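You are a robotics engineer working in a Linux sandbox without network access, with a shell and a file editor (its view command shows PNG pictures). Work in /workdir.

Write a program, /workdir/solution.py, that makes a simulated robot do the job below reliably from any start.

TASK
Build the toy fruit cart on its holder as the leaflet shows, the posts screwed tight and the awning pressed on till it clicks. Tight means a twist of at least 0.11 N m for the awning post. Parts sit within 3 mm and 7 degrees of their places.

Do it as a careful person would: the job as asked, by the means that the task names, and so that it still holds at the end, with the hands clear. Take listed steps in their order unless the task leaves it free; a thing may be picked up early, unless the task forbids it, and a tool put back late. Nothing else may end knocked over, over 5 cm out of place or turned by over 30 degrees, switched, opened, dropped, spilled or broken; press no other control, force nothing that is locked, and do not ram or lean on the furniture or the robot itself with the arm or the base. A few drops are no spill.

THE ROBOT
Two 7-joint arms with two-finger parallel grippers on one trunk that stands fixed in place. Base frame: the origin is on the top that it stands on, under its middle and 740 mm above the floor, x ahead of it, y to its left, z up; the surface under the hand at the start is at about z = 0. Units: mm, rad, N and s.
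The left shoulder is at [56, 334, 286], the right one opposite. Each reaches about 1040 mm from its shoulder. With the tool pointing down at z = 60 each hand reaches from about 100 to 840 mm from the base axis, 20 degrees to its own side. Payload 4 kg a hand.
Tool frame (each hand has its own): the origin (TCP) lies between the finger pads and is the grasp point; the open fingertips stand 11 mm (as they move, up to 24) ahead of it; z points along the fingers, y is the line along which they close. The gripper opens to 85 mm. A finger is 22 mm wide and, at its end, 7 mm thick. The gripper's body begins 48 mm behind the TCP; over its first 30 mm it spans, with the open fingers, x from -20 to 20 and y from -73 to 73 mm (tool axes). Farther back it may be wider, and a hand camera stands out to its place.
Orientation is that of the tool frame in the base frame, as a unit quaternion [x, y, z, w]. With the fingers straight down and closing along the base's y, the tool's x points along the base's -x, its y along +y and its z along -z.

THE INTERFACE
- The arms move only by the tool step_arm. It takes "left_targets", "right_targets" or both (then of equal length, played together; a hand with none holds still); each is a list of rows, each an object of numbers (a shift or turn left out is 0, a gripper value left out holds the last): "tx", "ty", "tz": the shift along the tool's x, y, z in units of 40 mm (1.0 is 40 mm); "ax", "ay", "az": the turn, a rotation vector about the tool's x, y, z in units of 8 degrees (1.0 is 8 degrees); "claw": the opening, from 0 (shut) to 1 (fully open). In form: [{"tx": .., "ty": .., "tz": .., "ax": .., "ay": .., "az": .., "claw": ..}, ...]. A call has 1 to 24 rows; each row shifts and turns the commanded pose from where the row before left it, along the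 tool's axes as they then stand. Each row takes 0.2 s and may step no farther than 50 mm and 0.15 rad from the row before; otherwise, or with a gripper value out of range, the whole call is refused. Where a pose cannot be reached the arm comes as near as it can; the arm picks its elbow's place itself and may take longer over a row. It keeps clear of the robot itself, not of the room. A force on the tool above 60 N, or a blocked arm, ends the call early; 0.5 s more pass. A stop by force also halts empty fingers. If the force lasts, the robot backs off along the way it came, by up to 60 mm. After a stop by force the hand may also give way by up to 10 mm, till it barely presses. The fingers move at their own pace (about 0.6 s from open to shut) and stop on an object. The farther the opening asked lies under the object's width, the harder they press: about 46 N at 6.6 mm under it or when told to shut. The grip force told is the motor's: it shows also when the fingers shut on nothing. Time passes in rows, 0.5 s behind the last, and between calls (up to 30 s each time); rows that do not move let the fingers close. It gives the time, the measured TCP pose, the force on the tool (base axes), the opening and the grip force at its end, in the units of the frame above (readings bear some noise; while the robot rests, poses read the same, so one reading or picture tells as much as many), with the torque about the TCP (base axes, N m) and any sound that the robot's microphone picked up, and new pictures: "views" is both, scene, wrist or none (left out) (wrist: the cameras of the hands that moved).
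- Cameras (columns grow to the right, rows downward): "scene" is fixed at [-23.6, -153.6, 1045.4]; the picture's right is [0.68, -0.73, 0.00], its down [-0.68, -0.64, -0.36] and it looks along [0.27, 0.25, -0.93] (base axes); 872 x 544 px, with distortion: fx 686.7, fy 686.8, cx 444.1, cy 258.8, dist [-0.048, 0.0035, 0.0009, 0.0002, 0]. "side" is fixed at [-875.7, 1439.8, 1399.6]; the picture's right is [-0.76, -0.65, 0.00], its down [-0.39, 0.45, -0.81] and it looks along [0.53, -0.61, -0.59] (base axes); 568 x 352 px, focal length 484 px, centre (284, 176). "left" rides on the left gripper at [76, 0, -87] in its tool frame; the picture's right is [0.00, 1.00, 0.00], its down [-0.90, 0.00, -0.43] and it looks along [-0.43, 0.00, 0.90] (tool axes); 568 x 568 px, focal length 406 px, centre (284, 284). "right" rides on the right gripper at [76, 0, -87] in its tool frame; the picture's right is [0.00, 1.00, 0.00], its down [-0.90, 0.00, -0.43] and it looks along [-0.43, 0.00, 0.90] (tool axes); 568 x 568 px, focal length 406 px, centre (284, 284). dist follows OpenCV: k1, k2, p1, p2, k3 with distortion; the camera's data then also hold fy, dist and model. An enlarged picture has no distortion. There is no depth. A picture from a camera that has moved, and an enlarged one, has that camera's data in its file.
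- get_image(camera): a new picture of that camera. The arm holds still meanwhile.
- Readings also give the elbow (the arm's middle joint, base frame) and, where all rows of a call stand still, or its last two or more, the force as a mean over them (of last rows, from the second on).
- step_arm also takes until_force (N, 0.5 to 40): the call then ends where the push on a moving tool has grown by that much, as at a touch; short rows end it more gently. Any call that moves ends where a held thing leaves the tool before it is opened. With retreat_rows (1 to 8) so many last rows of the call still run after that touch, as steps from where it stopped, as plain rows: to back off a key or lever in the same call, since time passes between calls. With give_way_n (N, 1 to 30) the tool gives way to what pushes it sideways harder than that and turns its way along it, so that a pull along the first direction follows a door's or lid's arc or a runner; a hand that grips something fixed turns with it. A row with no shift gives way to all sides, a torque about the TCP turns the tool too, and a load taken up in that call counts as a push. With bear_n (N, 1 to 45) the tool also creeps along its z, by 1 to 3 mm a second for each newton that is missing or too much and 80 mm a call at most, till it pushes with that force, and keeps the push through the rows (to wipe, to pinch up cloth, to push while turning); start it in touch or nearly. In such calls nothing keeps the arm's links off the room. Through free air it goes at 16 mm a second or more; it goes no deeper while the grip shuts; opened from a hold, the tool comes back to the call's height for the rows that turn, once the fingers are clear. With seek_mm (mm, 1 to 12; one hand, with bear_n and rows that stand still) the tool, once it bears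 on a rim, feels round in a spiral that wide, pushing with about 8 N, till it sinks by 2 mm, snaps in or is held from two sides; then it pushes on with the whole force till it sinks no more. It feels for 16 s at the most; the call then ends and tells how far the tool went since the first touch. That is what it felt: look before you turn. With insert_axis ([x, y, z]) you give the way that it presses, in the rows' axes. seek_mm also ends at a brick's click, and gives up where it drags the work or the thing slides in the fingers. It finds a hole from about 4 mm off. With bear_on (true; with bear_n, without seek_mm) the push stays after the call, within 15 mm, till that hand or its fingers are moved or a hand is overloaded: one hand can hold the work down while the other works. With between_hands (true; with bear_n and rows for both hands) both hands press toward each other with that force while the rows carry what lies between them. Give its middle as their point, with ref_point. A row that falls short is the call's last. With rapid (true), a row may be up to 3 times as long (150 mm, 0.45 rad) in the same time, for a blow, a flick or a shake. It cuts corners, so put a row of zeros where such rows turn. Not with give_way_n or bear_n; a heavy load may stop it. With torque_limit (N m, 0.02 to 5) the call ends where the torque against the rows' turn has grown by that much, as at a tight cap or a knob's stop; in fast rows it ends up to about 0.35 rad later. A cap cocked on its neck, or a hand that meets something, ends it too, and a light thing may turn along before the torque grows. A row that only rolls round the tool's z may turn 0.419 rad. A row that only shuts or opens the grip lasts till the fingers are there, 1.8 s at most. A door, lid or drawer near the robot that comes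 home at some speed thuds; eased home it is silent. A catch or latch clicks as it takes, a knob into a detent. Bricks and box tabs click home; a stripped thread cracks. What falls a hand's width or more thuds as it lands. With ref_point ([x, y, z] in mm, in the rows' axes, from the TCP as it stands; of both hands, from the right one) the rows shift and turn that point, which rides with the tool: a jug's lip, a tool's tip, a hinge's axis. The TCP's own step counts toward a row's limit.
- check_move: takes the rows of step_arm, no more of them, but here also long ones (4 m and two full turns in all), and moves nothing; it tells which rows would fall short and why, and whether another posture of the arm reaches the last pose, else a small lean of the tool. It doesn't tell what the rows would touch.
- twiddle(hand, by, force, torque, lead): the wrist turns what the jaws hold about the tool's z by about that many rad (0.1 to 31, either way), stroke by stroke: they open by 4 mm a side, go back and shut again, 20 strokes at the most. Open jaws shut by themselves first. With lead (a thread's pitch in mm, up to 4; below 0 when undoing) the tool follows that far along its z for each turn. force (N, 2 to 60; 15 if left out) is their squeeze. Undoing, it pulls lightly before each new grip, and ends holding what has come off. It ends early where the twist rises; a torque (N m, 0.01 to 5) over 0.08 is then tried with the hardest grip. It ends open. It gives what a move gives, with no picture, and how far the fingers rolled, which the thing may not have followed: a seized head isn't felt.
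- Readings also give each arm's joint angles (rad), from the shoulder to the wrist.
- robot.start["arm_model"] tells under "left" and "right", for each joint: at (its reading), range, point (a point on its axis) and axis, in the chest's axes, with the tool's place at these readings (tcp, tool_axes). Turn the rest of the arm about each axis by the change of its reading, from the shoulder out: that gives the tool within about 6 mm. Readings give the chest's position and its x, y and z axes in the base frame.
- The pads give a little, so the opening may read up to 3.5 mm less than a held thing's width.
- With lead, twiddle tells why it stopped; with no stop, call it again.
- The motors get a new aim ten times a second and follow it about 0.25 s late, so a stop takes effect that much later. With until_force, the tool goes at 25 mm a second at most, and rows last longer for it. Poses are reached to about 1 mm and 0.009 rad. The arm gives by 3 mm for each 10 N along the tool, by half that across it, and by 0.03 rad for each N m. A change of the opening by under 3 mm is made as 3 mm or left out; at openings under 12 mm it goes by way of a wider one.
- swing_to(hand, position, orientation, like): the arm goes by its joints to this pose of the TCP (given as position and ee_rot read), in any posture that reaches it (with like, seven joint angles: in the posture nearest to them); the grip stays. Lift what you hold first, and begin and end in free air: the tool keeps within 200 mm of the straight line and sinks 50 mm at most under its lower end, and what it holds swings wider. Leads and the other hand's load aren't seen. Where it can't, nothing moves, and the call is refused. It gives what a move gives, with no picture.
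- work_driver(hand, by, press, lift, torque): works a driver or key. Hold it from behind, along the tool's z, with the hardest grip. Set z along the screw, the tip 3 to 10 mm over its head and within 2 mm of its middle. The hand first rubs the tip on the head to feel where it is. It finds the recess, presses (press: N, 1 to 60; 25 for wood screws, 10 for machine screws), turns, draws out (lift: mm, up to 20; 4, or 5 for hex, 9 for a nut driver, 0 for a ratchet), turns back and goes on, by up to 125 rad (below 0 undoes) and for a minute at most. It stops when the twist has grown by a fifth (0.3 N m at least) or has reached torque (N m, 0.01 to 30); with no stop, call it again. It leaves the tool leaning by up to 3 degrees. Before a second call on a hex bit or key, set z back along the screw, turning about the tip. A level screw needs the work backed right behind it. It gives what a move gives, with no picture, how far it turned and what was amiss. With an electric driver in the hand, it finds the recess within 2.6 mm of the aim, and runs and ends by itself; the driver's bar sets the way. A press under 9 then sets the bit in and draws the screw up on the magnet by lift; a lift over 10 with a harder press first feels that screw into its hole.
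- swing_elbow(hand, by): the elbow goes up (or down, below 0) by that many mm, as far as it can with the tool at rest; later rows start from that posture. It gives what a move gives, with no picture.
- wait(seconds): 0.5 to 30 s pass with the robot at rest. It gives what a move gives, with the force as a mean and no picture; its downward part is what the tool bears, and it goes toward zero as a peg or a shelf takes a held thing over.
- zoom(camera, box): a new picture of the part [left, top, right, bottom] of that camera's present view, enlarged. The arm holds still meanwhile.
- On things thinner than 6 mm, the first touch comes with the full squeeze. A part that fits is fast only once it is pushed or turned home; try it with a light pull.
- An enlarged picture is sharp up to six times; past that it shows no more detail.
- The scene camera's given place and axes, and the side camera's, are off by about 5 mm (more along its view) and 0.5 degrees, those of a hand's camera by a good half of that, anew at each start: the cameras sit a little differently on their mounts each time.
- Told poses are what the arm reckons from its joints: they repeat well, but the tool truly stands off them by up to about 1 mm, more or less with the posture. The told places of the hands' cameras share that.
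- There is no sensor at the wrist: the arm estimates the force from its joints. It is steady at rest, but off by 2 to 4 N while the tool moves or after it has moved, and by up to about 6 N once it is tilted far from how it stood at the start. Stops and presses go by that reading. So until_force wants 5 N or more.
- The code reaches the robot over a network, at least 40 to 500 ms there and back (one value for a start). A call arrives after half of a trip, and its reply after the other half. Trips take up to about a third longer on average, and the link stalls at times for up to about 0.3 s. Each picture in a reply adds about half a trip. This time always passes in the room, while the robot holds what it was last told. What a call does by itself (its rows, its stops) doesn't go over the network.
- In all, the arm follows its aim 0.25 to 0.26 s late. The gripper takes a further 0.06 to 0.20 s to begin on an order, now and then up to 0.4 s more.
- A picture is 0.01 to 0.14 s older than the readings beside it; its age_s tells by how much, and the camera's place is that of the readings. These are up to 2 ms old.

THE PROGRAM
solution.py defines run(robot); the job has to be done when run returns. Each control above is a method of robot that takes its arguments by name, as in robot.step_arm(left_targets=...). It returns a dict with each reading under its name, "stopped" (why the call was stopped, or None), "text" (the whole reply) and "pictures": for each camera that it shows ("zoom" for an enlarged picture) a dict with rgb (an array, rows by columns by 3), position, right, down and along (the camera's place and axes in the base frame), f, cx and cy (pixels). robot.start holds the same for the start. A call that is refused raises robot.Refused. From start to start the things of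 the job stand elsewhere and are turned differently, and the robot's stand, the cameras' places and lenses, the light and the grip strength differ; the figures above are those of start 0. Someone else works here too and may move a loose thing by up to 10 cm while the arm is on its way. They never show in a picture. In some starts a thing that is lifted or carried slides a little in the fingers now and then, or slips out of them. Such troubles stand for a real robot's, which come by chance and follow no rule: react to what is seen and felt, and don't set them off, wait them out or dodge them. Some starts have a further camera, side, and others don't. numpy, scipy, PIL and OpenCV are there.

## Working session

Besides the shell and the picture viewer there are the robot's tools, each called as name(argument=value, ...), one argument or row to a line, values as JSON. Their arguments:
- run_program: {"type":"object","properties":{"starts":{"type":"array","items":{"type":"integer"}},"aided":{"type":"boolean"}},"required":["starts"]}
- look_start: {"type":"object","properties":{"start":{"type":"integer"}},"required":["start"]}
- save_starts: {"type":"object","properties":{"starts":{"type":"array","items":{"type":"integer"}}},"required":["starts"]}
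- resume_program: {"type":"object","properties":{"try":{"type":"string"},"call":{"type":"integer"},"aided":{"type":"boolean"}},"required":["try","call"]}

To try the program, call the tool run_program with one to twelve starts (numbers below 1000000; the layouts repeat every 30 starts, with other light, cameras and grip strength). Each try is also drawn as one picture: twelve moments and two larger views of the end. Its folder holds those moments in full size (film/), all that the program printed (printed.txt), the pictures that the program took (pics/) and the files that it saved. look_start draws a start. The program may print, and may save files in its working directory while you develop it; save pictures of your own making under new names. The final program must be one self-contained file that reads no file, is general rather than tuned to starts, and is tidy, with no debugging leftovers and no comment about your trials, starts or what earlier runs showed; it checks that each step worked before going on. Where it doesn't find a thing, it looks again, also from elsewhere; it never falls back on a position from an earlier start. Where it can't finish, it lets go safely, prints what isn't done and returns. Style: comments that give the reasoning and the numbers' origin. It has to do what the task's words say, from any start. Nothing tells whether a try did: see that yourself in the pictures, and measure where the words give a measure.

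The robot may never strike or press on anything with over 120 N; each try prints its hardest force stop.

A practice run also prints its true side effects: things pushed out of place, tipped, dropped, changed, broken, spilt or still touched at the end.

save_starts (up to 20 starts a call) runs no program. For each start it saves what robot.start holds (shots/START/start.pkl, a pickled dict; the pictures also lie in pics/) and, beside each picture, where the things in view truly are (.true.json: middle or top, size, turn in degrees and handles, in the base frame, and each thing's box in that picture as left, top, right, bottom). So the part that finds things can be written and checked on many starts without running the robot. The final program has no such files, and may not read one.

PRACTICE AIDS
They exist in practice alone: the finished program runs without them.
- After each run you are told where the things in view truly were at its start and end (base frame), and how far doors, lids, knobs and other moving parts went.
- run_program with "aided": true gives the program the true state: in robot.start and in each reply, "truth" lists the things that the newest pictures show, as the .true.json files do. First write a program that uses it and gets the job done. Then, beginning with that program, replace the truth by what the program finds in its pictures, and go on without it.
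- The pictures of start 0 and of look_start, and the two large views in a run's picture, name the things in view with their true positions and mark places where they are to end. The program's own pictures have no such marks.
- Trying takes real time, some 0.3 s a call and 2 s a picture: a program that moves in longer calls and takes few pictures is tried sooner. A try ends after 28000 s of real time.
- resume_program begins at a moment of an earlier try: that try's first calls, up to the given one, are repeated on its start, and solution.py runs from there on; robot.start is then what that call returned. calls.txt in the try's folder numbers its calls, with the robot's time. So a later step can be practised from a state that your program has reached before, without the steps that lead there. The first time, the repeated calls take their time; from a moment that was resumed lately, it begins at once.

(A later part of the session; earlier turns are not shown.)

```bash
cd /workdir && cat src/c_vision.py
```

```text
# ---------------------------------------------------------------- pictures

# How each colour looks beside the table's brown: ln(red / green), ln(blue / green) and
# ln(brightness), then the spread of the two ratios and that of the brightness.
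COLOURS = {"table": (0.0, 0.0, -0.1, 0.045, 0.45), "tan": (0.01, -0.16, -0.07, 0.045, 0.4),
           "card": (0.11, -0.27, -0.1, 0.07, 0.45), "grey": (-0.2, 0.22, -0.15, 0.045, 0.3),
           "white": (-0.16, 0.14, 0.5, 0.045, 0.25), "cream": (-0.08, -0.03, 0.4, 0.045, 0.25),
           "black": (-0.08, 0.09, -1.3, 0.08, 0.35), "blue": (-0.5, 0.66, -0.1, 0.15, 0.55),
           "red": (0.9, 0.08, -0.35, 0.19, 0.55), "yellow": (0.03, -0.95, -0.05, 0.2, 0.55),
           "purple": (0.28, 0.8, -0.3, 0.14, 0.55), "green": (-0.8, -0.55, -0.4, 0.18, 0.55),
           "orange": (0.35, -0.5, 0.0, 0.09, 0.4)}
MIXED_PAINTS = {"steel": ("grey", "white", "cream"), "spokes": ("yellow", "red", "orange"),
                "crate": ("card", "tan"), "card": ("card", "tan"), "wood": ("table", "tan"),
                "print": ("white", "grey")}
# What else a paint may look like: with the light full on it, and in the shade.
GLARE = {"cream": ("white",)}
SHADE = {"cream": ("tan",), "tan": ("table",), "crate": ("table",), "white": ("grey",)}


@lru_cache(maxsize=None)
def colours_of(paint, glare=False, shade=False):
    """1 for each of COLOURS that the paint may show."""
    shown = MIXED_PAINTS.get(paint, (paint,)) + GLARE.get(paint, ()) * glare + SHADE.get(paint, ()) * shade
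    return np.array([colour in shown for colour in COLOURS], np.float32)


class View:
    """A picture with its pinhole camera. `masks` are (shape, pose) of what rides in front of it."""

    def __init__(self, picture, camera, masks=()):
        rgb = np.asarray(picture["rgb"])
        self.f, self.centre = picture["f"], np.array([picture["cx"], picture["cy"]])
        if "dist" in picture:
            cx, cy = self.centre - 0.5
            lens = np.array([[self.f, 0, cx], [0, picture.get("fy", self.f), cy], [0, 0, 1]])
            plain = np.array([[self.f, 0, cx], [0, self.f, cy], [0, 0, 1]])
            rgb = cv2.undistort(rgb, lens, np.asarray(picture["dist"], float), None, plain)
        self.rgb = cv2.GaussianBlur(rgb.astype(np.float32), (0, 0), 0.8)
        self.size = np.array(rgb.shape[1::-1])
        self.camera, self.masks, self.beside = camera, list(masks), {}
        self.table = self.table_colour()

    def table_colour(self):
        """The table is the one large brown thing before the robot, and serves as the white card."""
        pixels = self.sample(self.rgb, self.grid) + 1
        red, blue = pixels[..., 0] / pixels[..., 1], pixels[..., 2] / pixels[..., 1]
        ahead = np.all(np.abs(self.on_level(self.grid, 0) - (300, 0, 0)) < (350, 520, 1), axis=-1)
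        brown = ahead & (red > 1.1) & (red < 1.4) & (blue > 0.68) & (blue < 0.9)
        return np.median(pixels[brown], 0) if brown.mean() > 0.03 else np.array([140.0, 117.0, 96.0])

    def shares(self, rgb):
        """How far each pixel belongs to each of COLOURS, along a new last axis."""
        relative = (rgb / self.table).astype(np.float32)
        red, green, blue = np.moveaxis(np.log(relative + 0.05), -1, 0)[..., None]
        light = np.log(relative.mean(-1, keepdims=True) + 0.01)
        a, b, level, spread, light_spread = np.array(list(COLOURS.values()), np.float32).T
        burnt = (rgb[..., :1] > 250) & (rgb[..., 1:2] < 250)      # an overexposed red may truly be any higher
        red = np.where(burnt, np.maximum(red, green + a), red)
        off = ((red - green - a) ** 2 + (blue - green - b) ** 2) / spread ** 2 + ((light - level) / light_spread) ** 2
        likely = (1 + off / 8) ** -6 * (0.1 / spread) ** 2
        return likely / (likely.sum(-1, keepdims=True) + 3e-4)

    @cached_property
    def grid(self):
        """Every third pixel's place; the searches work at this size."""
        return np.stack(np.meshgrid(*[np.arange(1.5, length, 3) for length in self.size]), -1)

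    @cached_property
    def grid_shares(self):
        return self.shares(self.sample(self.rgb, self.grid))

    def free(self, things):
        """1 for the grid's pixels that neither the masks nor these (shape, pose) cover, else 0."""
        free = np.ones(self.grid.shape[:2], np.float32)
        for shape, pose in self.masks + list(things):
            key = id(shape), pose.tobytes()
            if key not in self.beside:
                far, _ = cast_all([(shape, pose)], self.camera[:3, 3], self.rays(self.grid.reshape(-1, 2)), 1.5)
                self.beside[key] = np.isinf(far).reshape(free.shape)
            free *= self.beside[key]
        return free

    def project(self, points):
        local = carry(inv(self.camera), points)
        return self.centre + self.f * local[..., :2] / np.maximum(local[..., 2:], 1.0)

    def inside(self, pixels, border=0.0):
        return np.all((pixels > border) & (pixels < self.size - border), axis=-1)

    def rays(self, pixels):
        flat = (np.asarray(pixels, float) - self.centre) / self.f
        return unit(np.concatenate([flat, np.ones_like(flat[..., :1])], -1)) @ self.camera[:3, :3].T

    def on_level(self, pixels, z):
        rays, eye = self.rays(pixels), self.camera[:3, 3]
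        return eye + rays * (z - eye[2]) / np.minimum(rays[..., 2:], -1e-3)

    def mm_per_pixel(self, points):
        return norm(points - self.camera[:3, 3], axis=-1) / self.f

    @staticmethod
    def sample(image, pixels):
        """Values at pixel places (the first pixel's middle is at 0.5, 0.5); 0 outside."""
        at = np.clip(pixels - 0.5, -9, 9999).astype(np.float32)
        return cv2.remap(image, at[..., 0], at[..., 1], cv2.INTER_LINEAR)


def cast_all(things, eye, rays, swell=0.0):
    """Distance and paint of the first of some (shape, pose) that each ray meets."""
    far, paint = np.full(len(rays), np.inf), np.full(len(rays), "", "U8")
    for shape, pose in things:
        length, _, met = shape.cast(carry(inv(pose), eye), rays @ pose[:3, :3], swell)
        first = length < far
        far[first], paint[first] = length[first], met[first]
    return far, paint


# ---------------------------------------------------------------- measuring a thing by its edges

def visible_edges(shape, pose, view, others=()):
    """The model's edge points that the view should show.

    Two rays pass each point, a hair to either side. The edge shows where nothing lies before it
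    and the rays meet different paints or different faces. Returns the points (in the shape's
    frame), the edges' normals in the picture, and the paints behind and ahead of each normal."""
    eye = carry(inv(pose), view.camera[:3, 3])
    points, along, face_a, face_b = np.split(shape.edges, 4, axis=1)
    sight = points - eye
    front_a, front_b = (face_a * sight).sum(1) < 0, (face_b * sight).sum(1) < 0
    keep = (front_a != front_b) | ((face_a * face_b).sum(1) < 0.85)
    keep &= view.inside(view.project(carry(pose, points)), 6)
    slant = norm(np.cross(unit(sight), along), axis=1)
    keep &= slant > 0.2                                             # an edge seen end-on has no normal
    points, along, sight, slant = points[keep], along[keep], sight[keep], slant[keep]
    far, aside = norm(sight, axis=1), unit(np.cross(sight, along))
    rays = [unit(sight + side * 0.15 * aside) for side in (-1, 1)]
    (far_a, face_a, paint_a), (far_b, face_b, paint_b) = [shape.cast(eye, ray) for ray in rays]
    far_a, far_b = np.minimum(far_a, 1e4), np.minimum(far_b, 1e4)
    step = np.abs(((rays[0] * far_a[:, None] - rays[1] * far_b[:, None]) * face_a).sum(1))
    keep = (paint_a != paint_b) | ((paint_a != "") & (((face_a * face_b).sum(1) < 0.85) | (step > 1.0)))
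    keep &= (np.maximum(far_a, far_b) > far - 0.5) & (np.abs(np.minimum(far_a, far_b) - far) < 3.2 / slant)
    points, aside, along, far, paint_a, paint_b = [v[keep] for v in (points, aside, along, far, paint_a, paint_b)]

    # Other things hide some of the points, and lend their paint to the background of others.
    world, eye = carry(pose, points), view.camera[:3, 3]
    rays = unit(world - eye)
    hidden = cast_all(view.masks, eye, rays, 1.5)[0] < far
    if others:
        hidden |= cast_all(others, eye, rays, 0.6)[0] < far - 2.5
        behind = cast_all(others, eye, rays)[1]
        paint_a, paint_b = np.where(paint_a == "", behind, paint_a), np.where(paint_b == "", behind, paint_b)
    pixels = view.project(world)
    tangent = unit(view.project(carry(pose, points + 0.1 * along)) - pixels)
    normal = tangent[:, ::-1] * (1, -1)
    normal *= np.sign(((view.project(carry(pose, points + 0.1 * aside)) - pixels) * normal).sum(1))[:, None]
    return [v[~hidden] for v in (points, normal, paint_a, paint_b)]


class Edges:
    """A model's edges, each paired with the best edge across it in the picture, within `reach` mm.

    An edge in the picture is a peak of the colour's slope. It is the better the more the colours
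    to its sides are the expected paints, and the nearer it lies."""

    def __init__(self, shape, pose, view, others, reach):
        self.view = view
        self.points, self.normal, paint_a, paint_b = visible_edges(shape, pose, view, others)
        self.outline = paint_a != paint_b
        world = carry(pose, self.points)
        self.scale, self.found = view.mm_per_pixel(world), view.project(world)
        self.expected, self.weight = self.found, np.zeros(len(world))
        if not len(world):
            return
        reach = max(reach / np.median(self.scale), 2.0)
        steps = np.arange(-math.ceil(reach) - 2.5, math.ceil(reach) + 3, 0.5)
        rgb = view.sample(view.rgb, self.found[:, None] + steps[:, None] * self.normal[:, None])
        slope = norm(rgb[:, 5:-3] - rgb[:, 3:-5], axis=2)
        shares = view.shares(rgb)

        def like(paints, other):
            """How like these paints the colours are; where there is none, how unlike the other side's."""
            own, rest = [np.einsum("nlc,nc->nl", shares, np.array([colours_of(name, True, shade) for name in names]))
                         for names, shade in ((paints, True), (other, False))]
            return np.where(paints[:, None] == "", 1 - rest, own)

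        behind, ahead = like(paint_a, paint_b)[:, :-8], like(paint_b, paint_a)[:, 8:]
        worth = (slope / (slope + 6) * (0.15 + 0.85 * behind) * (0.15 + 0.85 * ahead))[:, 1:-1]
        worth *= (slope[:, 1:-1] >= slope[:, :-2]) & (slope[:, 1:-1] > slope[:, 2:])
        rows, best = np.arange(len(world)), (worth * np.exp(-0.5 * (steps[5:-5] / reach) ** 2)).argmax(1)
        before, peak, after = [slope[rows, best + k] for k in range(3)]
        fine = np.clip(0.25 * (after - before) / np.maximum(2 * peak - before - after, 1e-3), -0.25, 0.25)
        self.found = self.found + (steps[5 + best] + fine)[:, None] * self.normal
        self.worth = (worth * np.where(self.outline, 1.0, 0.5)[:, None]).astype(np.float32)
        self.weight = self.worth[rows, best]

    def votes(self, place, trials):
        """How well the picture supports each row of `trials`, where place(row) is the model's pose."""
        if not len(self.points):
            return 0.0
        moved = [self.view.project(carry(place(0.1 * step), self.points)) for step in np.eye(6)]
        slopes = [((pixels - self.expected) * self.normal).sum(1) / 0.1 for pixels in moved]
        slack = max(1, round(2 / np.median(self.scale)))        # a millimetre, in the half pixels of `worth`
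        worth = cv2.blur(cv2.dilate(self.worth, np.ones((1, 2 * slack + 1))), (2 * slack + 1, 1))
        worth[:, [0, -1]] = 0
        columns = np.clip(2 * trials @ slopes + worth.shape[1] / 2, 0, worth.shape[1] - 1).astype(int)
        return worth[np.arange(len(worth)), columns].sum(1)

    def misses(self, pose):
        """By how many mm each edge of the model at this pose misses its partner."""
        return ((self.view.project(carry(pose, self.points)) - self.found) * self.normal).sum(1) * self.scale

    def borne_out(self, pose):
        """For each edge of the outline: does the picture show it?"""
        near = np.abs(self.misses(pose)) < np.maximum(0.7, 1.3 * self.scale)
        return (near & (self.weight > 0.2))[self.outline]

    def closeness(self, pose):
        return self.weight * np.exp(-(self.misses(pose) / np.maximum(0.4, 0.7 * self.scale)) ** 2)


def least_squares(residuals, weights, tolerance, sigma, start):
    """Gauss-Newton with a Cauchy loss of this tolerance and a prior of these sigmas about zero."""
    x = np.array(start, float)
    for _ in range(4):
        error = residuals(x)
        slopes = np.stack([(residuals(x + 0.01 * step) - error) / 0.01 for step in np.eye(len(x))], 1)
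        weighted = slopes.T * weights / (1 + (error / tolerance) ** 2)
        information = weighted @ slopes + np.diag(np.asarray(sigma, float) ** -2)
        x -= np.linalg.solve(information, weighted @ error + x / np.square(sigma))
    return x


def edge_weights(sets):
    """Neighbouring edges err alike, so that a view counts as 40 edges that are good to 0.6 pixels, or 0.25 mm."""
    return np.concatenate([edges.weight * 40 / max(edges.weight.sum(), 40) / np.maximum(0.25, 0.6 * edges.scale) ** 2
                           for edges in sets])


class Fit(NamedTuple):
    pose: np.ndarray
    count: int          # of the outline's points, that the pictures bear out
    share: float        # the same, as a share of those that should show
    score: float        # how many edges of any kind match, and how closely: tells rival poses apart


def measure(shape, pose, views, others, sigma, reaches, axes=None):
    """Fits a pose to the views.

    `sigma` tells how far the pose may be off, as shifts and turns in `axes` (else the base's axes,
    at the thing's middle). `reaches` are the search widths of the rounds. Where the first is wide, an
    edge is easily taken for its neighbour; so the three loosest ways to move are first tried out in full."""
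    axes = shift(*carry(pose, shape.middle)) if axes is None else axes
    relative, x = inv(axes) @ pose, np.zeros(6)

    def place(x):
        return axes @ twist(x) @ relative

    for number, reach in enumerate(reaches):
        sets = [Edges(shape, place(x), view, others, reach) for view in views]
        if sum(edges.outline.sum() for edges in sets) < 15:
            return Fit(pose, 0, 0.0, 0.0)
        if number == 0 and reach > 4:
            loosest = np.argsort(np.multiply(sigma, np.repeat([1, math.radians(shape.radius / 2)], 3)))[3:]
            trials = np.zeros((21 ** 3, 6))
            trials[:, loosest] = list(product(np.linspace(-1.3, 1.3, 21), repeat=3))
            likely = np.exp(-0.05 * np.square(trials).sum(1))
            x = sigma * trials[np.argmax(likely * sum(edges.votes(place, sigma * trials) for edges in sets))]
        else:
            x = least_squares(lambda x: np.concatenate([edges.misses(place(x)) for edges in sets]),
                              edge_weights(sets), max(0.3, reach / 3), sigma, x)
    shown = np.concatenate([edges.borne_out(place(x)) for edges in sets])
    return Fit(place(x), shown.sum(), shown.mean(), sum(edges.closeness(place(x)).sum() for edges in sets))


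def calibrate(shape, pose, views, others):
    """Finds how a hand's camera truly sits, from views of one thing on the table from several sides and heights.

    The mount's error turns with the hand while the thing stays, which tells the two apart.
    Corrects the views' cameras. Returns the correction, in the camera's axes, and the thing's pose."""
    told, x = [view.camera for view in views], np.zeros(12)

    def arrange(x):
        for view, camera in zip(views, told):
            view.camera = camera @ twist(x[:6])
        return pose @ twist(x[6:])

    def misses(x):
        place = arrange(x)
        return np.concatenate([edges.misses(place) for edges in sets])

    # At first each view finds the thing by itself, as they do not agree yet.
    places = [measure(shape, pose, [view], others, (14, 14, 10, 0.3, 0.3, 1), (22, 3, 1.5, 1)).pose for view in views]
    sigma = (3, 3, 5, 0.3, 0.3, 0.3) + (20, 20, 0.1, 0.03, 0.03, 10)       # of the mount, and of a thing on the table
    for reach in (3, 2, 1):
        sets = [Edges(shape, place, view, others, reach) for view, place in zip(views, places)]
        for tolerance in (reach, reach / 3):
            x = least_squares(misses, edge_weights(sets), tolerance, sigma, x)
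        places = [arrange(x)] * len(views)
    return twist(x[:6]), arrange(x)


def lettering(view, pose):
    """How much fine white print shows on the holder's plate at -x, where it should say "< HANDLE"."""
    plate = np.stack(np.meshgrid(np.arange(-95, -42, 0.5), np.arange(-19, 19, 0.5), [4.0]), -1)[:, :, 0]
    pale = view.sample(view.rgb, view.project(carry(pose, plate))).min(-1)
    return cv2.morphologyEx(pale, cv2.MORPH_TOPHAT, np.ones((9, 9))).mean()


# ---------------------------------------------------------------- searching the table

def resting(shape, attitude=turn()):
    """The pose in which a shape rests on the table, turned like this, its middle over the origin."""
    return shift(*-carry(attitude, shape.middle)[:2], -bottom(shape, attitude)) @ attitude


def probes(shape, pose):
    """Points just under the painted skin with their paints, and points on the table round its foot."""
    step = max(2.0, shape.radius / 25)
    line = np.arange(-shape.radius - 7 * step, shape.radius + 7 * step, step)
    grid = np.stack(np.meshgrid(line, line, [0.0]), -1).reshape(-1, 3)
    middle, pick = carry(pose, shape.middle), np.random.default_rng(0).permutation
    inner, paints, foot = [], [], []
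    for way, count in (((0.6, 0, 1), 20), ((-0.6, 0, 1), 20), ((0, 0.6, 1), 20), ((0, -0.6, 1), 20), ((0, 0, 1), 50)):
        eye = middle + 1e4 * np.array(way)
        rays = unit(grid + middle - eye)
        far, paint = cast_all([(shape, pose)], eye, rays)
        hit = pick(np.flatnonzero(~np.isin(paint, ("", "steel", "crate"))))
        points = eye + rays[hit] * (far[hit, None] + 1.5)
        inner.append(points[:count])
        paints.append(paint[hit[:count]])
        foot.append(points[points[:, 2] < 50])
    beside = cKDTree(grid[np.isfinite(far), :2]).query(grid[:, :2])[0] > 2.5 * step
    close = cKDTree(np.vstack(foot)[:, :2]).query(grid[:, :2])[0] < 5 * step
    return np.vstack(inner), np.concatenate(paints), pick(grid[beside & close])[:60]


class Search:
    """Rates places for a shape in one resting pose: its paints should show on it and not around it."""

    def __init__(self, shape, rest, views, frees):
        self.rest, self.views, self.frees = rest, views, frees
        self.inner, self.paints, self.outer = probes(shape, rest)
        corners, diagonals = carry(rest, shape.corners), np.array(list(product(BOTH, BOTH, [0])))
        self.extremes = 0.75 * corners[(corners @ diagonals.T).argmax(0)]
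        names, counts = np.unique(self.paints, return_counts=True)
        self.main = names[counts.argmax()]
        self.maps = [{name: cv2.GaussianBlur(view.grid_shares @ colours_of(name) * free, (0, 0), 0.7) for name in names}
                     for view, free in zip(views, frees)]

    @staticmethod
    def spread(points, places):
        """The points as they would lie for each row of x, y, yaw."""
        cos, sin = np.cos(np.radians(places[:, 2:])), np.sin(np.radians(places[:, 2:]))
        x, y, z = points.T
        return np.stack([places[:, :1] + cos * x - sin * y, places[:, 1:2] + sin * x + cos * y, z + 0 * cos], -1)

    def rate(self, places):
        """A rating up to 1 for each view and each place."""
        world, ratings = self.spread(np.vstack([self.inner, self.outer]), places), []
        for view, maps, free in zip(self.views, self.maps, self.frees):
            inner, outer = np.split(view.project(world) / 3, [len(self.inner)], axis=1)
            right = sum(view.sample(image, inner[:, self.paints == name]).sum(1) for name, image in maps.items())
            wrong = view.sample(free, inner).sum(1) - right
            ratings.append((right - 0.7 * wrong) / len(self.inner) - 0.7 * view.sample(maps[self.main], outer).mean(1))
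        return np.array(ratings)

    def total(self, places):
        """A view in which something unknown stands before the thing must not outvote the others."""
        return np.maximum(self.rate(places), 0).sum(0)

    def best(self, allowed, count, yaws, cell):
        """The best few poses with their ratings, among those whose every point allowed(points) lets through."""
        level = self.inner[:, 2].mean()
        seeds = np.vstack([view.on_level(view.grid[maps[self.main] > 0.5], level)
                           for view, maps in zip(self.views, self.maps)])
        cells = np.unique((seeds[allowed(seeds), :2] / cell).round(), axis=0)
        cells = np.unique(np.vstack([cells + step for step in ((0, 0), (1, 0), (-1, 0), (0, 1), (0, -1))]), axis=0)
        places = np.vstack([np.c_[cells * cell, np.full(len(cells), yaw)] for yaw in yaws])
        places = places[allowed(self.spread(self.extremes, places)).all(1)]
        if not len(places):
            return []
        total = np.concatenate([self.total(rows) for rows in np.array_split(places, 1 + len(places) // 2000)])
        moves, found = np.array(list(product(range(-2, 3), repeat=3))), []
        while len(found) < count and total.max() > 0.1:
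            place = places[total.argmax()]
            total[norm(places[:, :2] - place[:2], axis=1) < 2.5 * cell] = 0
            for fine in (0.4, 0.15):
                rows = place + moves * fine * (cell, cell, 15)
                place = rows[self.total(rows).argmax()]
            found.append((shift(*place[:2]) @ turn(z=place[2]) @ self.rest, self.rate(place[None])[:, 0]))
        return found


# ---------------------------------------------------------------- searching for what has fallen

def sphere(count):
    """So many evenly spread directions."""
    k = np.arange(count)
    z, around = 1 - (2 * k + 1) / count, k * math.pi * (3 - math.sqrt(5))
    return np.c_[np.sqrt(1 - z * z) * np.cos(around), np.sqrt(1 - z * z) * np.sin(around), z]


WAYS = sphere(150)


@lru_cache(maxsize=None)
def silhouettes(shape):
    """The shape from each of WAYS: 40 points on it, their paints, and 40 points just beside it; about its middle."""
    step, random = shape.radius / 26, np.random.default_rng(0)
    grid = step * np.array(list(product(range(-32, 33), range(-32, 33), [0])))
    points, paints = [], []
    for way in WAYS:
        eye = 1e4 * way
        rays = unit(Rotation.align_vectors([way], [(0, 0, 1)])[0].apply(grid) - eye)
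        far, _, paint = shape.cast(eye + shape.middle, rays)
        hit = np.flatnonzero(np.isfinite(far))
        gap, nearest = cKDTree(grid[hit]).query(grid)
        on = random.choice(hit[paint[hit] != "steel"], 40)
        beside = random.choice(np.flatnonzero((gap > 1.2 * step + 0.5) & (gap < 2.5 * step + 2)), 40)
        both = np.r_[on, beside]
        points.append(eye + rays[both] * far[hit[nearest[both]], None])
        paints.append(paint[on])
    return np.array(points, np.float32), np.array(paints)


class Tumbled:
    """Looks for a thing that lies any way up, on anything, in pictures from several sides."""

    def __init__(self, shape, views, others):
        self.shape, self.views, self.others = shape, views, others
        self.points, paints = silhouettes(shape)
        names, index = np.unique(paints, return_inverse=True)
        self.layers = np.c_[index.reshape(paints.shape), np.full(paints.shape, len(names))]
        colours = np.max([colours_of(name, True) for name in names], 0)
        self.maps, self.depths, self.evidence = [], [], []
        for view in views:
            # A known thing may hide this one, or may be what shows its colours: such pixels have no say.
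            eye, rays, size = view.camera[:3, 3], view.rays(view.grid.reshape(-1, 2)), view.grid.shape[:2]
            far, paint = cast_all(others + view.masks, eye, rays, 1.0)
            kinds, index = np.unique(paint, return_inverse=True)
            alike = np.array([colours @ colours_of(kind, True) > 0 for kind in kinds])[index].reshape(size)
            own = cv2.dilate(alike.astype(np.uint8), np.ones((3, 3))) == 0
            shares = cv2.morphologyEx(view.grid_shares, cv2.MORPH_CLOSE, np.ones((3, 3)))     # paints over lettering
            shown = np.minimum(shares @ colours, 1) * own
            on = [(np.minimum(shares @ colours_of(name, True), 1) + np.minimum(shares @ colours, 1))
                  * np.where(own, 1, 0.6) - 1 for name in names]
            layers = [cv2.GaussianBlur(np.float32(image), (0, 0), 0.7) for image in on + [-shown]]
            self.maps.append(np.stack(layers, -1))
            self.depths.append(far.reshape(size))
            self.evidence.append(shown)

    def lookup(self, number, points):
        """The grid's row and column at which a view shows the points, and whether it can."""
        view = self.views[number]
        pixels = view.project(points)
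        column, row = np.moveaxis(np.clip(pixels / 3, 0, np.array(view.grid.shape[1::-1]) - 1).astype(int), -1, 0)
        bare = norm(points - view.camera[:3, 3], axis=-1) < self.depths[number][row, column] + 4
        return row, column, view.inside(pixels) & bare

    def lump(self, near):
        """The middle of the thickest lump of space within 160 mm of `near` that shows the thing's colours, or None."""
        line = np.arange(-160, 161, 4)
        cells = np.stack(np.meshgrid(near[0] + line, near[1] + line, np.arange(2, 190, 4)), -1).reshape(-1, 3)
        votes = 0
        for number, shown in enumerate(self.evidence):
            row, column, open_view = self.lookup(number, cells)
            votes += (2 * shown[row, column] - 1) * open_view
        lump = cells[votes > 1.3]
        if len(lump) < 10:
            return None
        tree, some = cKDTree(lump), lump[::1 + len(lump) // 500]
        middle = some[tree.query_ball_point(some, 20, return_length=True).argmax()]
        for _ in range(3):
            middle = lump[tree.query_ball_point(middle, 1.2 * self.shape.radius)].mean(0)
        return middle

    def rate(self, turns, places):
        """For each turn and place of the middle: its paints should show on it, and not beside it."""
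        total = 0
        for number, view in enumerate(self.views):
            way = (np.einsum("nij,ni->nj", turns, view.camera[:3, 3] - places) @ WAYS.T).argmax(1)
            row, column, open_view = self.lookup(number, self.points[way] @ turns.swapaxes(1, 2) + places[:, None])
            total += 2 * (self.maps[number][row, column, self.layers[way]] * open_view).mean(1)
        return total / len(self.views)

    def anyhow(self, middle):
        """Fits in any attitude. Many guesses climb side by side, by ever smaller random steps, and the worse ones
        drop out. The edges then decide between the last few and their mirror images."""
        shape, random = self.shape, np.random.default_rng(0)
        hull = shape.corners[ConvexHull(shape.corners).vertices] - shape.middle
        turns = Rotation.random(6000, random_state=0).as_matrix()
        places = np.tile(middle, (6000, 1))
        worth = self.rate(turns, places)
        for count, size in zip((200, 150, 100, 70, 50, 35, 25, 15, 10), (1, 0.8, 0.65, 0.5, 0.4, 0.3, 0.2, 0.15, 0.1)):
            best = np.repeat(np.argsort(-worth)[:count], 50)
            steps = size * random.normal(size=(len(best), 6)) * (np.arange(len(best)) % 50 > 0)[:, None]
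            turns = Rotation.from_rotvec(0.25 * steps[:, :3]).as_matrix() @ turns[best]
            places = places[best] + (2 + shape.radius / 10) * steps[:, 3:]
            places[:, 2] = np.maximum(places[:, 2], -(turns[:, 2] @ hull.T).min(1))
            worth = self.rate(turns, places)
            best = 50 * np.arange(count) + worth.reshape(count, 50).argmax(1)
            turns, places, worth = turns[best], places[best], worth[best]
        poses = []
        for k in np.argsort(-worth):
            pose = shift(*places[k])
            pose[:3, :3] = turns[k]
            if len(poses) < 3 and all(distance(pose, other)[1] > 15 for other in poses):
                poses.append(pose)
        poses += [poses[0] @ flip for flip in (turn(x=180), turn(y=180), turn(z=180), turn(z=90))]
        return [measure(shape, pose @ shift(*-shape.middle), self.views, self.others, (4, 4, 4, 6, 6, 6), (4, 3, 2, 1))
                for pose in poses]

    def flat(self, middle, attitude):
        """Fits that rest on the table in this attitude: these are found even if half of the thing lies in the shade."""
        rest, spots = resting(self.shape, attitude), middle[:2] + list(product(range(-24, 25, 4), repeat=2))
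        places = np.c_[spots, np.full(len(spots), carry(rest, self.shape.middle)[2])]
        options = []
        for yaw in range(0, 360, 12):
            worth = self.rate(np.tile((turn(z=yaw) @ rest)[:3, :3], (len(places), 1, 1)), places)
            options.append((worth.max(), shift(*spots[worth.argmax()]) @ turn(z=yaw) @ rest))
        return [measure(self.shape, pose, self.views, self.others, (8, 8, 1, 2, 2, 10), (12, 3, 2, 1))
                for _, pose in sorted(options, key=lambda option: -option[0])[:3]]

    def fits(self, near, attitudes):
        middle = self.lump(near)
        if middle is None:
            return []
        return self.anyhow(middle) + [fit for attitude in attitudes for fit in self.flat(middle, attitude)]
```

```bash
cd /workdir && cat src/b_models.py src/d_arm.py
```

```text
# ---------------------------------------------------------------- the kit
# Sizes were fitted to close-up pictures of the parts; as the edges are bevelled, heights come out
# up to a millimetre short. Each part's frame has x along the cart (the handle end is at -x) and
# z up from its underside; a wheel set's is in the middle of its axle.

BOTH = (-1, 1)


def holder_shape():
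    return Shape(Solid(block(99.6, 21.6, (0, 4)), "grey"), Solid(block(119.6, 10.6, (0, 4)), "grey"),
                 *[Solid(block((s * 11.2, s * 36.8), 19.8, (4, 15.6)), "grey") for s in BOTH],
                 Solid(rod(3.1, 15.6, 25, -24), "steel"), Solid(rod(2.1, 15.6, 25, 24), "steel"),
                 *[Solid(rod(4.1, 4, 6.6, s * 111.1, 1), "steel") for s in BOTH], spacing=2.5)


def chassis_shape():
    def wall(ends):
        notches = [extruded([(x - wide, 20.5), (x + wide, 20.5), (x + 4.1, low), (x - 4.1, low)], 1, ends)
                   for x in (-50, 50) for wide, low in ((5.9, 17.4), (4.1, 10.5))]
        return Solid(block(84.9, ends, (4.3, 20.5)), "blue", notches)

    return Shape(Solid(block(93.1, 29, (0, 4.3), 4.1), "blue", [rod(4.6, 0, 4.3, -24), rod(3.6, 0, 4.3, 24)]),
                 wall((25.3, 28.8)), wall((-25.3, -28.8)),
                 Solid(rod(8, 4.3, 20.8, 80), "blue"), Solid(block((-84.5, -75.5), 4.5, (4.3, 20.8)), "blue"),
                 *[Solid(rod(3.9, 20.8, 40.6, s * 80, 1), "steel") for s in BOTH], spacing=2.5)


def wheel_shape():
    def across(profile, paint, sides=24):
        return Solid(carry(turn(x=90), turned(profile, sides=sides)), paint)

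    tyre = [(22.9, 31), (24.9, 33), (24.9, 39.1), (22.9, 41.1)]
    return Shape(across([(6.2, -19.3), (6.2, 19.3)], "red"), across([(2.9, -31), (2.9, 31)], "steel"),
                 *[across([(r, s * h) for r, h in tyre], "red", 36) for s in BOTH],
                 *[across([(20.2, s * 41.1), (20.2, s * 41.3)], "spokes", 36) for s in BOTH], spacing=2)


def handle_shape():
    return Shape(Solid(block(10.9, 10.9, (0, 14.8), 4), "yellow", [block(4.9, 4.9, (0, 14.8))]),
                 Solid(block((-51.1, -10.9), 5.45, (0, 11.3)), "yellow"),
                 Solid(block((-77, -51.1), 22, (0, 11.3), 8), "yellow", [block((-70, -58), 15, (0, 11.3))]),
                 spacing=1.5)


def deck_shape():
    pockets = [block((x - 20.8, x + 20.8), 22.8, (4.2, 9)) for x in (-44, 0, 44)]
    return Shape(Solid(block(92.9, 29, (0, 4.2), 4), "white", [rod(4.6, 0, 4.2, s * 80) for s in BOTH]),
                 Solid(block(67.9, 26, (4.2, 9)), "white", pockets), spacing=2.5)


def post_shape():
    return Shape(Solid(rod(10.8, 0, 16.6), "yellow"), Solid(rod(8, 16.6, 98.8), "yellow"),
                 Solid(rod(3.8, 98.8, 108.8, 0, 0.7), "yellow"), spacing=2)


def punnet_shape(fruit):
    return Shape(Solid(block(19.9, 22, (0, 7), 1), "crate"), Solid(block(20.4, 22.4, (7, 18), 1), "crate"),
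                 *[Solid(ball(8.6, (a * 9.25, b * 10, 21.5)), fruit) for a in BOTH for b in BOTH], spacing=1.5)


def awning_shape():
    solids = [Solid(block(92.9, 11.9, (14.3, 20.8)), "red", [rod(4.5, 14.3, 20.8, s * 79.9) for s in BOTH]),
              Solid(block(34.9, 9.9, (20.8, 34.4), 3), "red", [block(15.5, 2.9, (20.8, 34.4))])]
    cuts = np.linspace(-92.9, 92.9, 10)
    for s in BOTH:
        slope = [(s * 11.9, 20.8), (s * 45, 6.8), (s * 45, 3.8), (s * 11.9, 17.8)]
        for k in range(9):
            paint = "white" if k % 2 else "red"
            solids += [Solid(extruded(slope, 0, cuts[k:k + 2]), paint),
                       Solid(block(cuts[k:k + 2], (s * 42.5, s * 45), (0, 5.8)), paint)]
    return Shape(*solids, spacing=2.5)


def sign_shape():
    return Shape(Solid(carry(turn(x=90), block(28.8, (13.9, 41.1), 2.5, 5.2)), "cream"),
                 Solid(block(15, 2.5, (0, 13.9)), "cream"), spacing=1.5)


def wheel_rest_shape():
    cheeks = [Solid(block((x - 5.3, x + 5.3), 11, (4, 30)), "tan") for x in (-48, -22.5, 22.5, 48)]
    beds = [Solid(block((x - 7.5, x + 7.5), 11, (4, 19.5)), "tan") for x in (-35.2, 35.2)]
    return Shape(Solid(block(65, 27, (0, 4), 3), "tan"), *cheeks, *beds, spacing=3)


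def sign_rest_shape():
    return Shape(Solid(block(30, 22, (0, 14), 3), "tan", [block(16, 3.2, (4, 14))]), spacing=2)


def leaflet_shape():
    """The printed board, and behind it the room that its prop takes up."""
    return Shape(Solid(extruded([(-96, 0), (-94, 0), (38, 264), (36, 265)], 0, (-210, 210)), "print"),
                 Solid(extruded([(-92, 0), (97, 0), (38, 260)], 0, (-209, 209))), spacing=8)


def carton_shape():
    return Shape(Solid(block(120, 65, (0, 110)), "card"), spacing=8)


SHAPES = {"holder": holder_shape(), "chassis": chassis_shape(), "wheels": wheel_shape(), "handle": handle_shape(),
          "deck": deck_shape(), "post": post_shape(), "awning": awning_shape(), "sign": sign_shape(),
          "purple": punnet_shape("purple"), "orange": punnet_shape("orange"), "green": punnet_shape("green"),
          "wheel rest": wheel_rest_shape(), "sign rest": sign_rest_shape(),
          "leaflet": leaflet_shape(), "carton": carton_shape()}


# ---------------------------------------------------------------- the gripper

def tip_reach(opening):
    """How far the fingertips stand ahead of the TCP: they swing on links 57 mm long."""
    return math.sqrt(57 ** 2 - (opening / 2 - 6.5) ** 2) - 33


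@lru_cache(maxsize=None)
def finger_shape(opening):
    """Both fingers in the tool frame: pad, the bone behind it, and the linkage."""
    tip, half, solids = tip_reach(opening), opening / 2, []
    for s in BOTH:
        linkage = np.r_[block(16, (s * (half + 1), s * (half + 33)), (tip - 48, tip - 37)),
                        block(20, (s * 6, s * 72), (-88, -62))]
        solids += [Solid(block(11, (s * half, s * (half + 7)), (tip - 38, tip))),
                   Solid(block(8, (s * (half + 7), s * (half + 14)), (tip - 40, tip - 6))), Solid(linkage)]
    return Shape(*solids, spacing=3)


# Palm, wrist, the box on its back, the camera with its bracket, and the wrist's own camera housing.
HAND_BODY = Shape(Solid(np.r_[block(20, 24, (-48, -50)), block(20, 42, (-75, -98))]), Solid(rod(39, -330, -98)),
                  Solid(block((-57, -30), 17, (-122, -83))), Solid(block((63, 101), 15, (-118, -83))),
                  Solid(block((35, 70), 8, (-126, -103))), Solid(block((30, 83), 46, (-175, -133))), spacing=10)

# The robot's mast: its foot, the bracket on it, and the pole that leans back.
MAST = Shape(Solid(rod(50, 0, 75)), Solid(block((-115, 62), 28, (75, 112))),
             Solid(np.r_[turned([(22, 110)], (-3, 0, 0)), turned([(22, 760)], (-155, 0, 0))]), spacing=10)

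# An arm's base with its shoulder; and the upper arm, which stands upright while that arm is parked.
COLUMN = Shape(Solid(rod(48, 0, 190), "white"),
               Solid(turned([(48, 190), (72, 240), (72, 335), (58, 400)]), "white"), spacing=10)
PARKED_ARM = Shape(Solid(rod(70, 380, 760)), spacing=15)

# The robot refuses to bring a hand within about 8 mm of that base: plans keep 12 mm off.
COLUMN_GUARD = Shape(Solid(rod(60, 0, 190)), Solid(turned([(60, 187), (84, 237), (84, 337), (70, 402)])), spacing=10)
# ---------------------------------------------------------------- an arm

class Trouble(Exception):
    """A step went otherwise than planned. It may be tried again."""


def camera_of(picture):
    camera = shift(*picture["position"])
    camera[:3, :3] = Rotation.from_matrix(np.c_[picture["right"], picture["down"], picture["along"]]).as_matrix()
    return camera


class Arm:
    """One arm with its hand and camera. It is always used elbow up, in the upright plane through its base."""

    def __init__(self, robot, name):
        self.robot, self.name, self.side = robot, name, 1 if name == "left" else -1
        model = robot.start["arm_model"][name]
        joints = np.array(model["point"])
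        self.shoulder = np.r_[joints[0, :2], joints[1, 2]] + robot.start["chest position"]
        self.upper, self.fore = norm(joints[3] - joints[1]), norm(joints[5] - joints[3])
        self.hand = norm(model["tcp"] - joints[5])
        self.limits = np.array(model["range"])
        self.ready = over(320, self.side * 190, 380, self.side * 90)    # in free air: the leaflet is 265 mm tall
        self.correction = np.eye(4)     # from the camera's told place to its true one
        self.held = None                # the thing in the fingers
        self.grip = None                # its pose in the tool frame
        self.held_width = 0.0
        self.read(robot.start)
        self.aim = self.pose            # where the motors' present orders take the tool, on average

    def read(self, reply):
        self.pose = shift(*reply[self.name + "_position"])
        self.pose[:3, :3] = Rotation.from_quat(reply[self.name + "_ee_rot"]).as_matrix()
        self.opening = float(reply[self.name + "_gripper_width"])
        self.elbow = np.array(reply[self.name + "_elbow"])
        self.last_joint = math.degrees(reply[self.name + "_joint angles"][6])
        if self.held:
            self.held.pose = self.pose @ self.grip
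        return reply

    def parts(self, pose, opening=None):
        """(shape, pose) of all that moves with the tool."""
        fingers = finger_shape(round(float(np.clip(self.opening if opening is None else opening, 0, 85))))
        return [(fingers, pose), (HAND_BODY, pose)] + ([(self.held.shape, pose @ self.grip)] if self.held else [])

    # -- reach

    def posture(self, pose):
        """The joint angles (rad) for a tool pose, or None where one is too near its limit."""
        wrist = pose[:3, 3] - self.hand * pose[:3, 2] - self.shoulder
        bearing = math.atan2(wrist[1], wrist[0])
        cosine = (wrist @ wrist - self.upper ** 2 - self.fore ** 2) / (2 * self.upper * self.fore)
        if not -1 < cosine < math.cos(0.36):        # an arm that is all but straight is clumsy
            return None
        elbow = math.acos(cosine)
        shoulder = (math.atan2(norm(wrist[:2]), wrist[2])
                    - math.atan2(self.fore * math.sin(elbow), self.upper + self.fore * cosine))
        forearm = turn(z=math.degrees(bearing)) @ turn(y=math.degrees(shoulder + elbow))
        swivel, bend, roll = Rotation.from_matrix(forearm[:3, :3].T @ pose[:3, :3]).as_euler("ZYZ")
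        angles = np.array([-self.side * bearing, shoulder, 0, elbow, self.side * swivel, bend,
                           self.side * roll % (2 * math.pi) - math.pi])
        margin = np.array([0.1, 0.1, 0, 0.06, 0.1, 0.08, 0.14])
        inside = np.all((angles > self.limits[:, 0] + margin) & (angles < self.limits[:, 1] - margin))
        return angles if inside and bend > 0.2 and abs(swivel) < 1.5 else None

    def forearm(self, pose):
        """Points along the forearm from the wrist to the elbow, or None for a tool pose out of reach."""
        angles = self.posture(pose)
        if angles is None:
            return None
        bearing, slope = np.degrees([-self.side * angles[0], angles[1]])
        elbow = self.shoulder + carry(turn(z=bearing) @ turn(y=slope), (0, 0, self.upper))
        return np.linspace(carry(pose, (0, 0, -self.hand)), elbow, 9)

    def polar(self, pose):
        """The wrist's bearing, radius and height from the shoulder, and the tool's lean (2) and roll.

        Straight lines in these keep the wrist off the base and the last joint off its stop."""
        wrist = pose[:3, 3] - self.hand * pose[:3, 2] - self.shoulder
        bearing = math.degrees(math.atan2(wrist[1], wrist[0]))
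        local = turn(z=-bearing) @ pose
        lean = unit(np.cross((0, 0, -1), local[:3, 2])) * angle_between((0, 0, -1), local[:3, 2])
        roll = heading(turn(*-lean) @ local @ inv(DOWN)) % 360
        return np.array([bearing, norm(wrist[:2]), wrist[2], lean[0], lean[1], roll])

    def from_polar(self, polar):
        bearing, radius, height, lean_x, lean_y, roll = polar
        return (shift(*self.shoulder) @ turn(z=bearing) @ shift(radius, 0, height) @ turn(lean_x, lean_y)
                @ turn(z=roll) @ DOWN @ shift(z=self.hand))

    def raised(self, pose, z):
        """The pose with its TCP at this height, drawn in where the arm is too short for that."""
        polar = self.polar(lifted(pose, z - pose[2, 3]))
        polar[1] = min(polar[1], math.sqrt(max((self.upper + self.fore - 17) ** 2 - polar[2] ** 2, 1)))
        return self.from_polar(polar)

    def arc(self, start, goal):
        """Poses from start to goal, round the arm's base, each a row's length from the last."""
        a, b = self.polar(start), self.polar(goal)
        coarse = [self.from_polar(a + (b - a) * share) for share in np.linspace(0, 1, 9)]
        mm, degrees = 8 * np.max([distance(p, q) for p, q in zip(coarse, coarse[1:])], 0)
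        count = math.ceil(max(mm / 36, degrees / 7.5, 1e-3))
        return [self.from_polar(a + (b - a) * (k + 1) / count) for k in range(count)]

    # -- moves

    def play(self, poses, opening=None, look=False, **options):
        """Moves through the poses, a row each, or more where a row's 50 mm and 0.15 rad would not do."""
        poses = [pose for a, b in zip([self.aim] + poses, poses) for pose in between(a, b, 48, 8.4)]
        rows = [dict(zip(("tx", "ty", "tz", "ax", "ay", "az"),
                         (untwist(inv(a) @ b) / (40, 40, 40, 8, 8, 8)).tolist()))
                for a, b in zip([self.aim] + poses, poses)]
        if opening is not None:
            rows[0]["claw"] = float(np.clip(opening / 85, 0, 1))
        if look:
            rows += [{"tx": 0.0}]       # lets the arm come to rest, as the picture is older than the readings
        while True:
            some, rows = rows[:24], rows[24:]
            reply = self.read(self.robot.step_arm(**{self.name + "_targets": some}, **options,
                                                  views="wrist" if look and not rows else "none"))
            if reply["stopped"] or not rows:
                break
        # Rows are relative, so that errors would add up. But the joints stick, which scatters each
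        # single reading by 0.3 mm: after a short move only a part of the miss is believed.
        missed = reply["stopped"] or "bear_n" in options or distance(poses[-1], self.pose)[0] > 2.5
        trust = 1.0 if missed else 0.8 if distance(self.aim, poses[-1])[0] > 50 else 0.4
        self.aim = poses[-1] @ twist(trust * untwist(inv(poses[-1]) @ self.pose))
        return reply

    def line(self, goal, step=20.0, **options):
        """Moves straight to the goal, in rows of at most `step` mm."""
        return self.play(between(self.aim, goal, step, 4), **options)

    def rise(self, by, step=20.0, **options):
        return self.line(lifted(self.aim, by), step, **options)

    def open_to(self, opening):
        return self.play([self.aim], opening)

    def order(self, control, **arguments):
        """Uses one of the robot's own moves."""
        reply = self.read(control(hand=self.name, **arguments))
        self.aim = self.pose
        return reply

    def swing(self, goal):
        """Goes by the joints, which also brings the elbow back into the arm's plane."""
        self.order(self.robot.swing_to, position=goal[:3, 3].tolist(), like=self.posture(goal).tolist(),
                   orientation=Rotation.from_matrix(goal[:3, :3]).as_quat().tolist())

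    def lift_elbow(self, slack=50):
        """Rows let the elbow drift sideways and down, where it would come near the leaflet, a wall or the mast."""
        forearm = self.forearm(self.pose)
        sag = 0 if forearm is None else forearm[-1, 2] - self.elbow[2]
        if sag > slack:
            self.order(self.robot.swing_elbow, by=float(sag))

    def unwind(self, goal, last_joint):
        """Rolls back to a pose with the fingers down, the way round that takes the last joint to where it was there."""
        rolled = self.side * (last_joint - self.last_joint)
        rolled += (heading(self.pose @ inv(goal)) - rolled + 180) % 360 - 180
        count = math.ceil(abs(rolled) / 7 + 1e-3)
        self.play([goal @ turn(z=rolled * ((k + 1) / count - 1)) for k in range(count)])
        self.lift_elbow()

    def view(self, reply=None):
        """The hand's picture from this reply, or else a new one."""
        if not reply or self.name not in (reply.get("pictures") or {}):
            reply = self.robot.get_image(camera=self.name)
        picture = reply["pictures"][self.name]
        return View(picture, camera_of(picture) @ self.correction, self.parts(self.pose)[:1])
```

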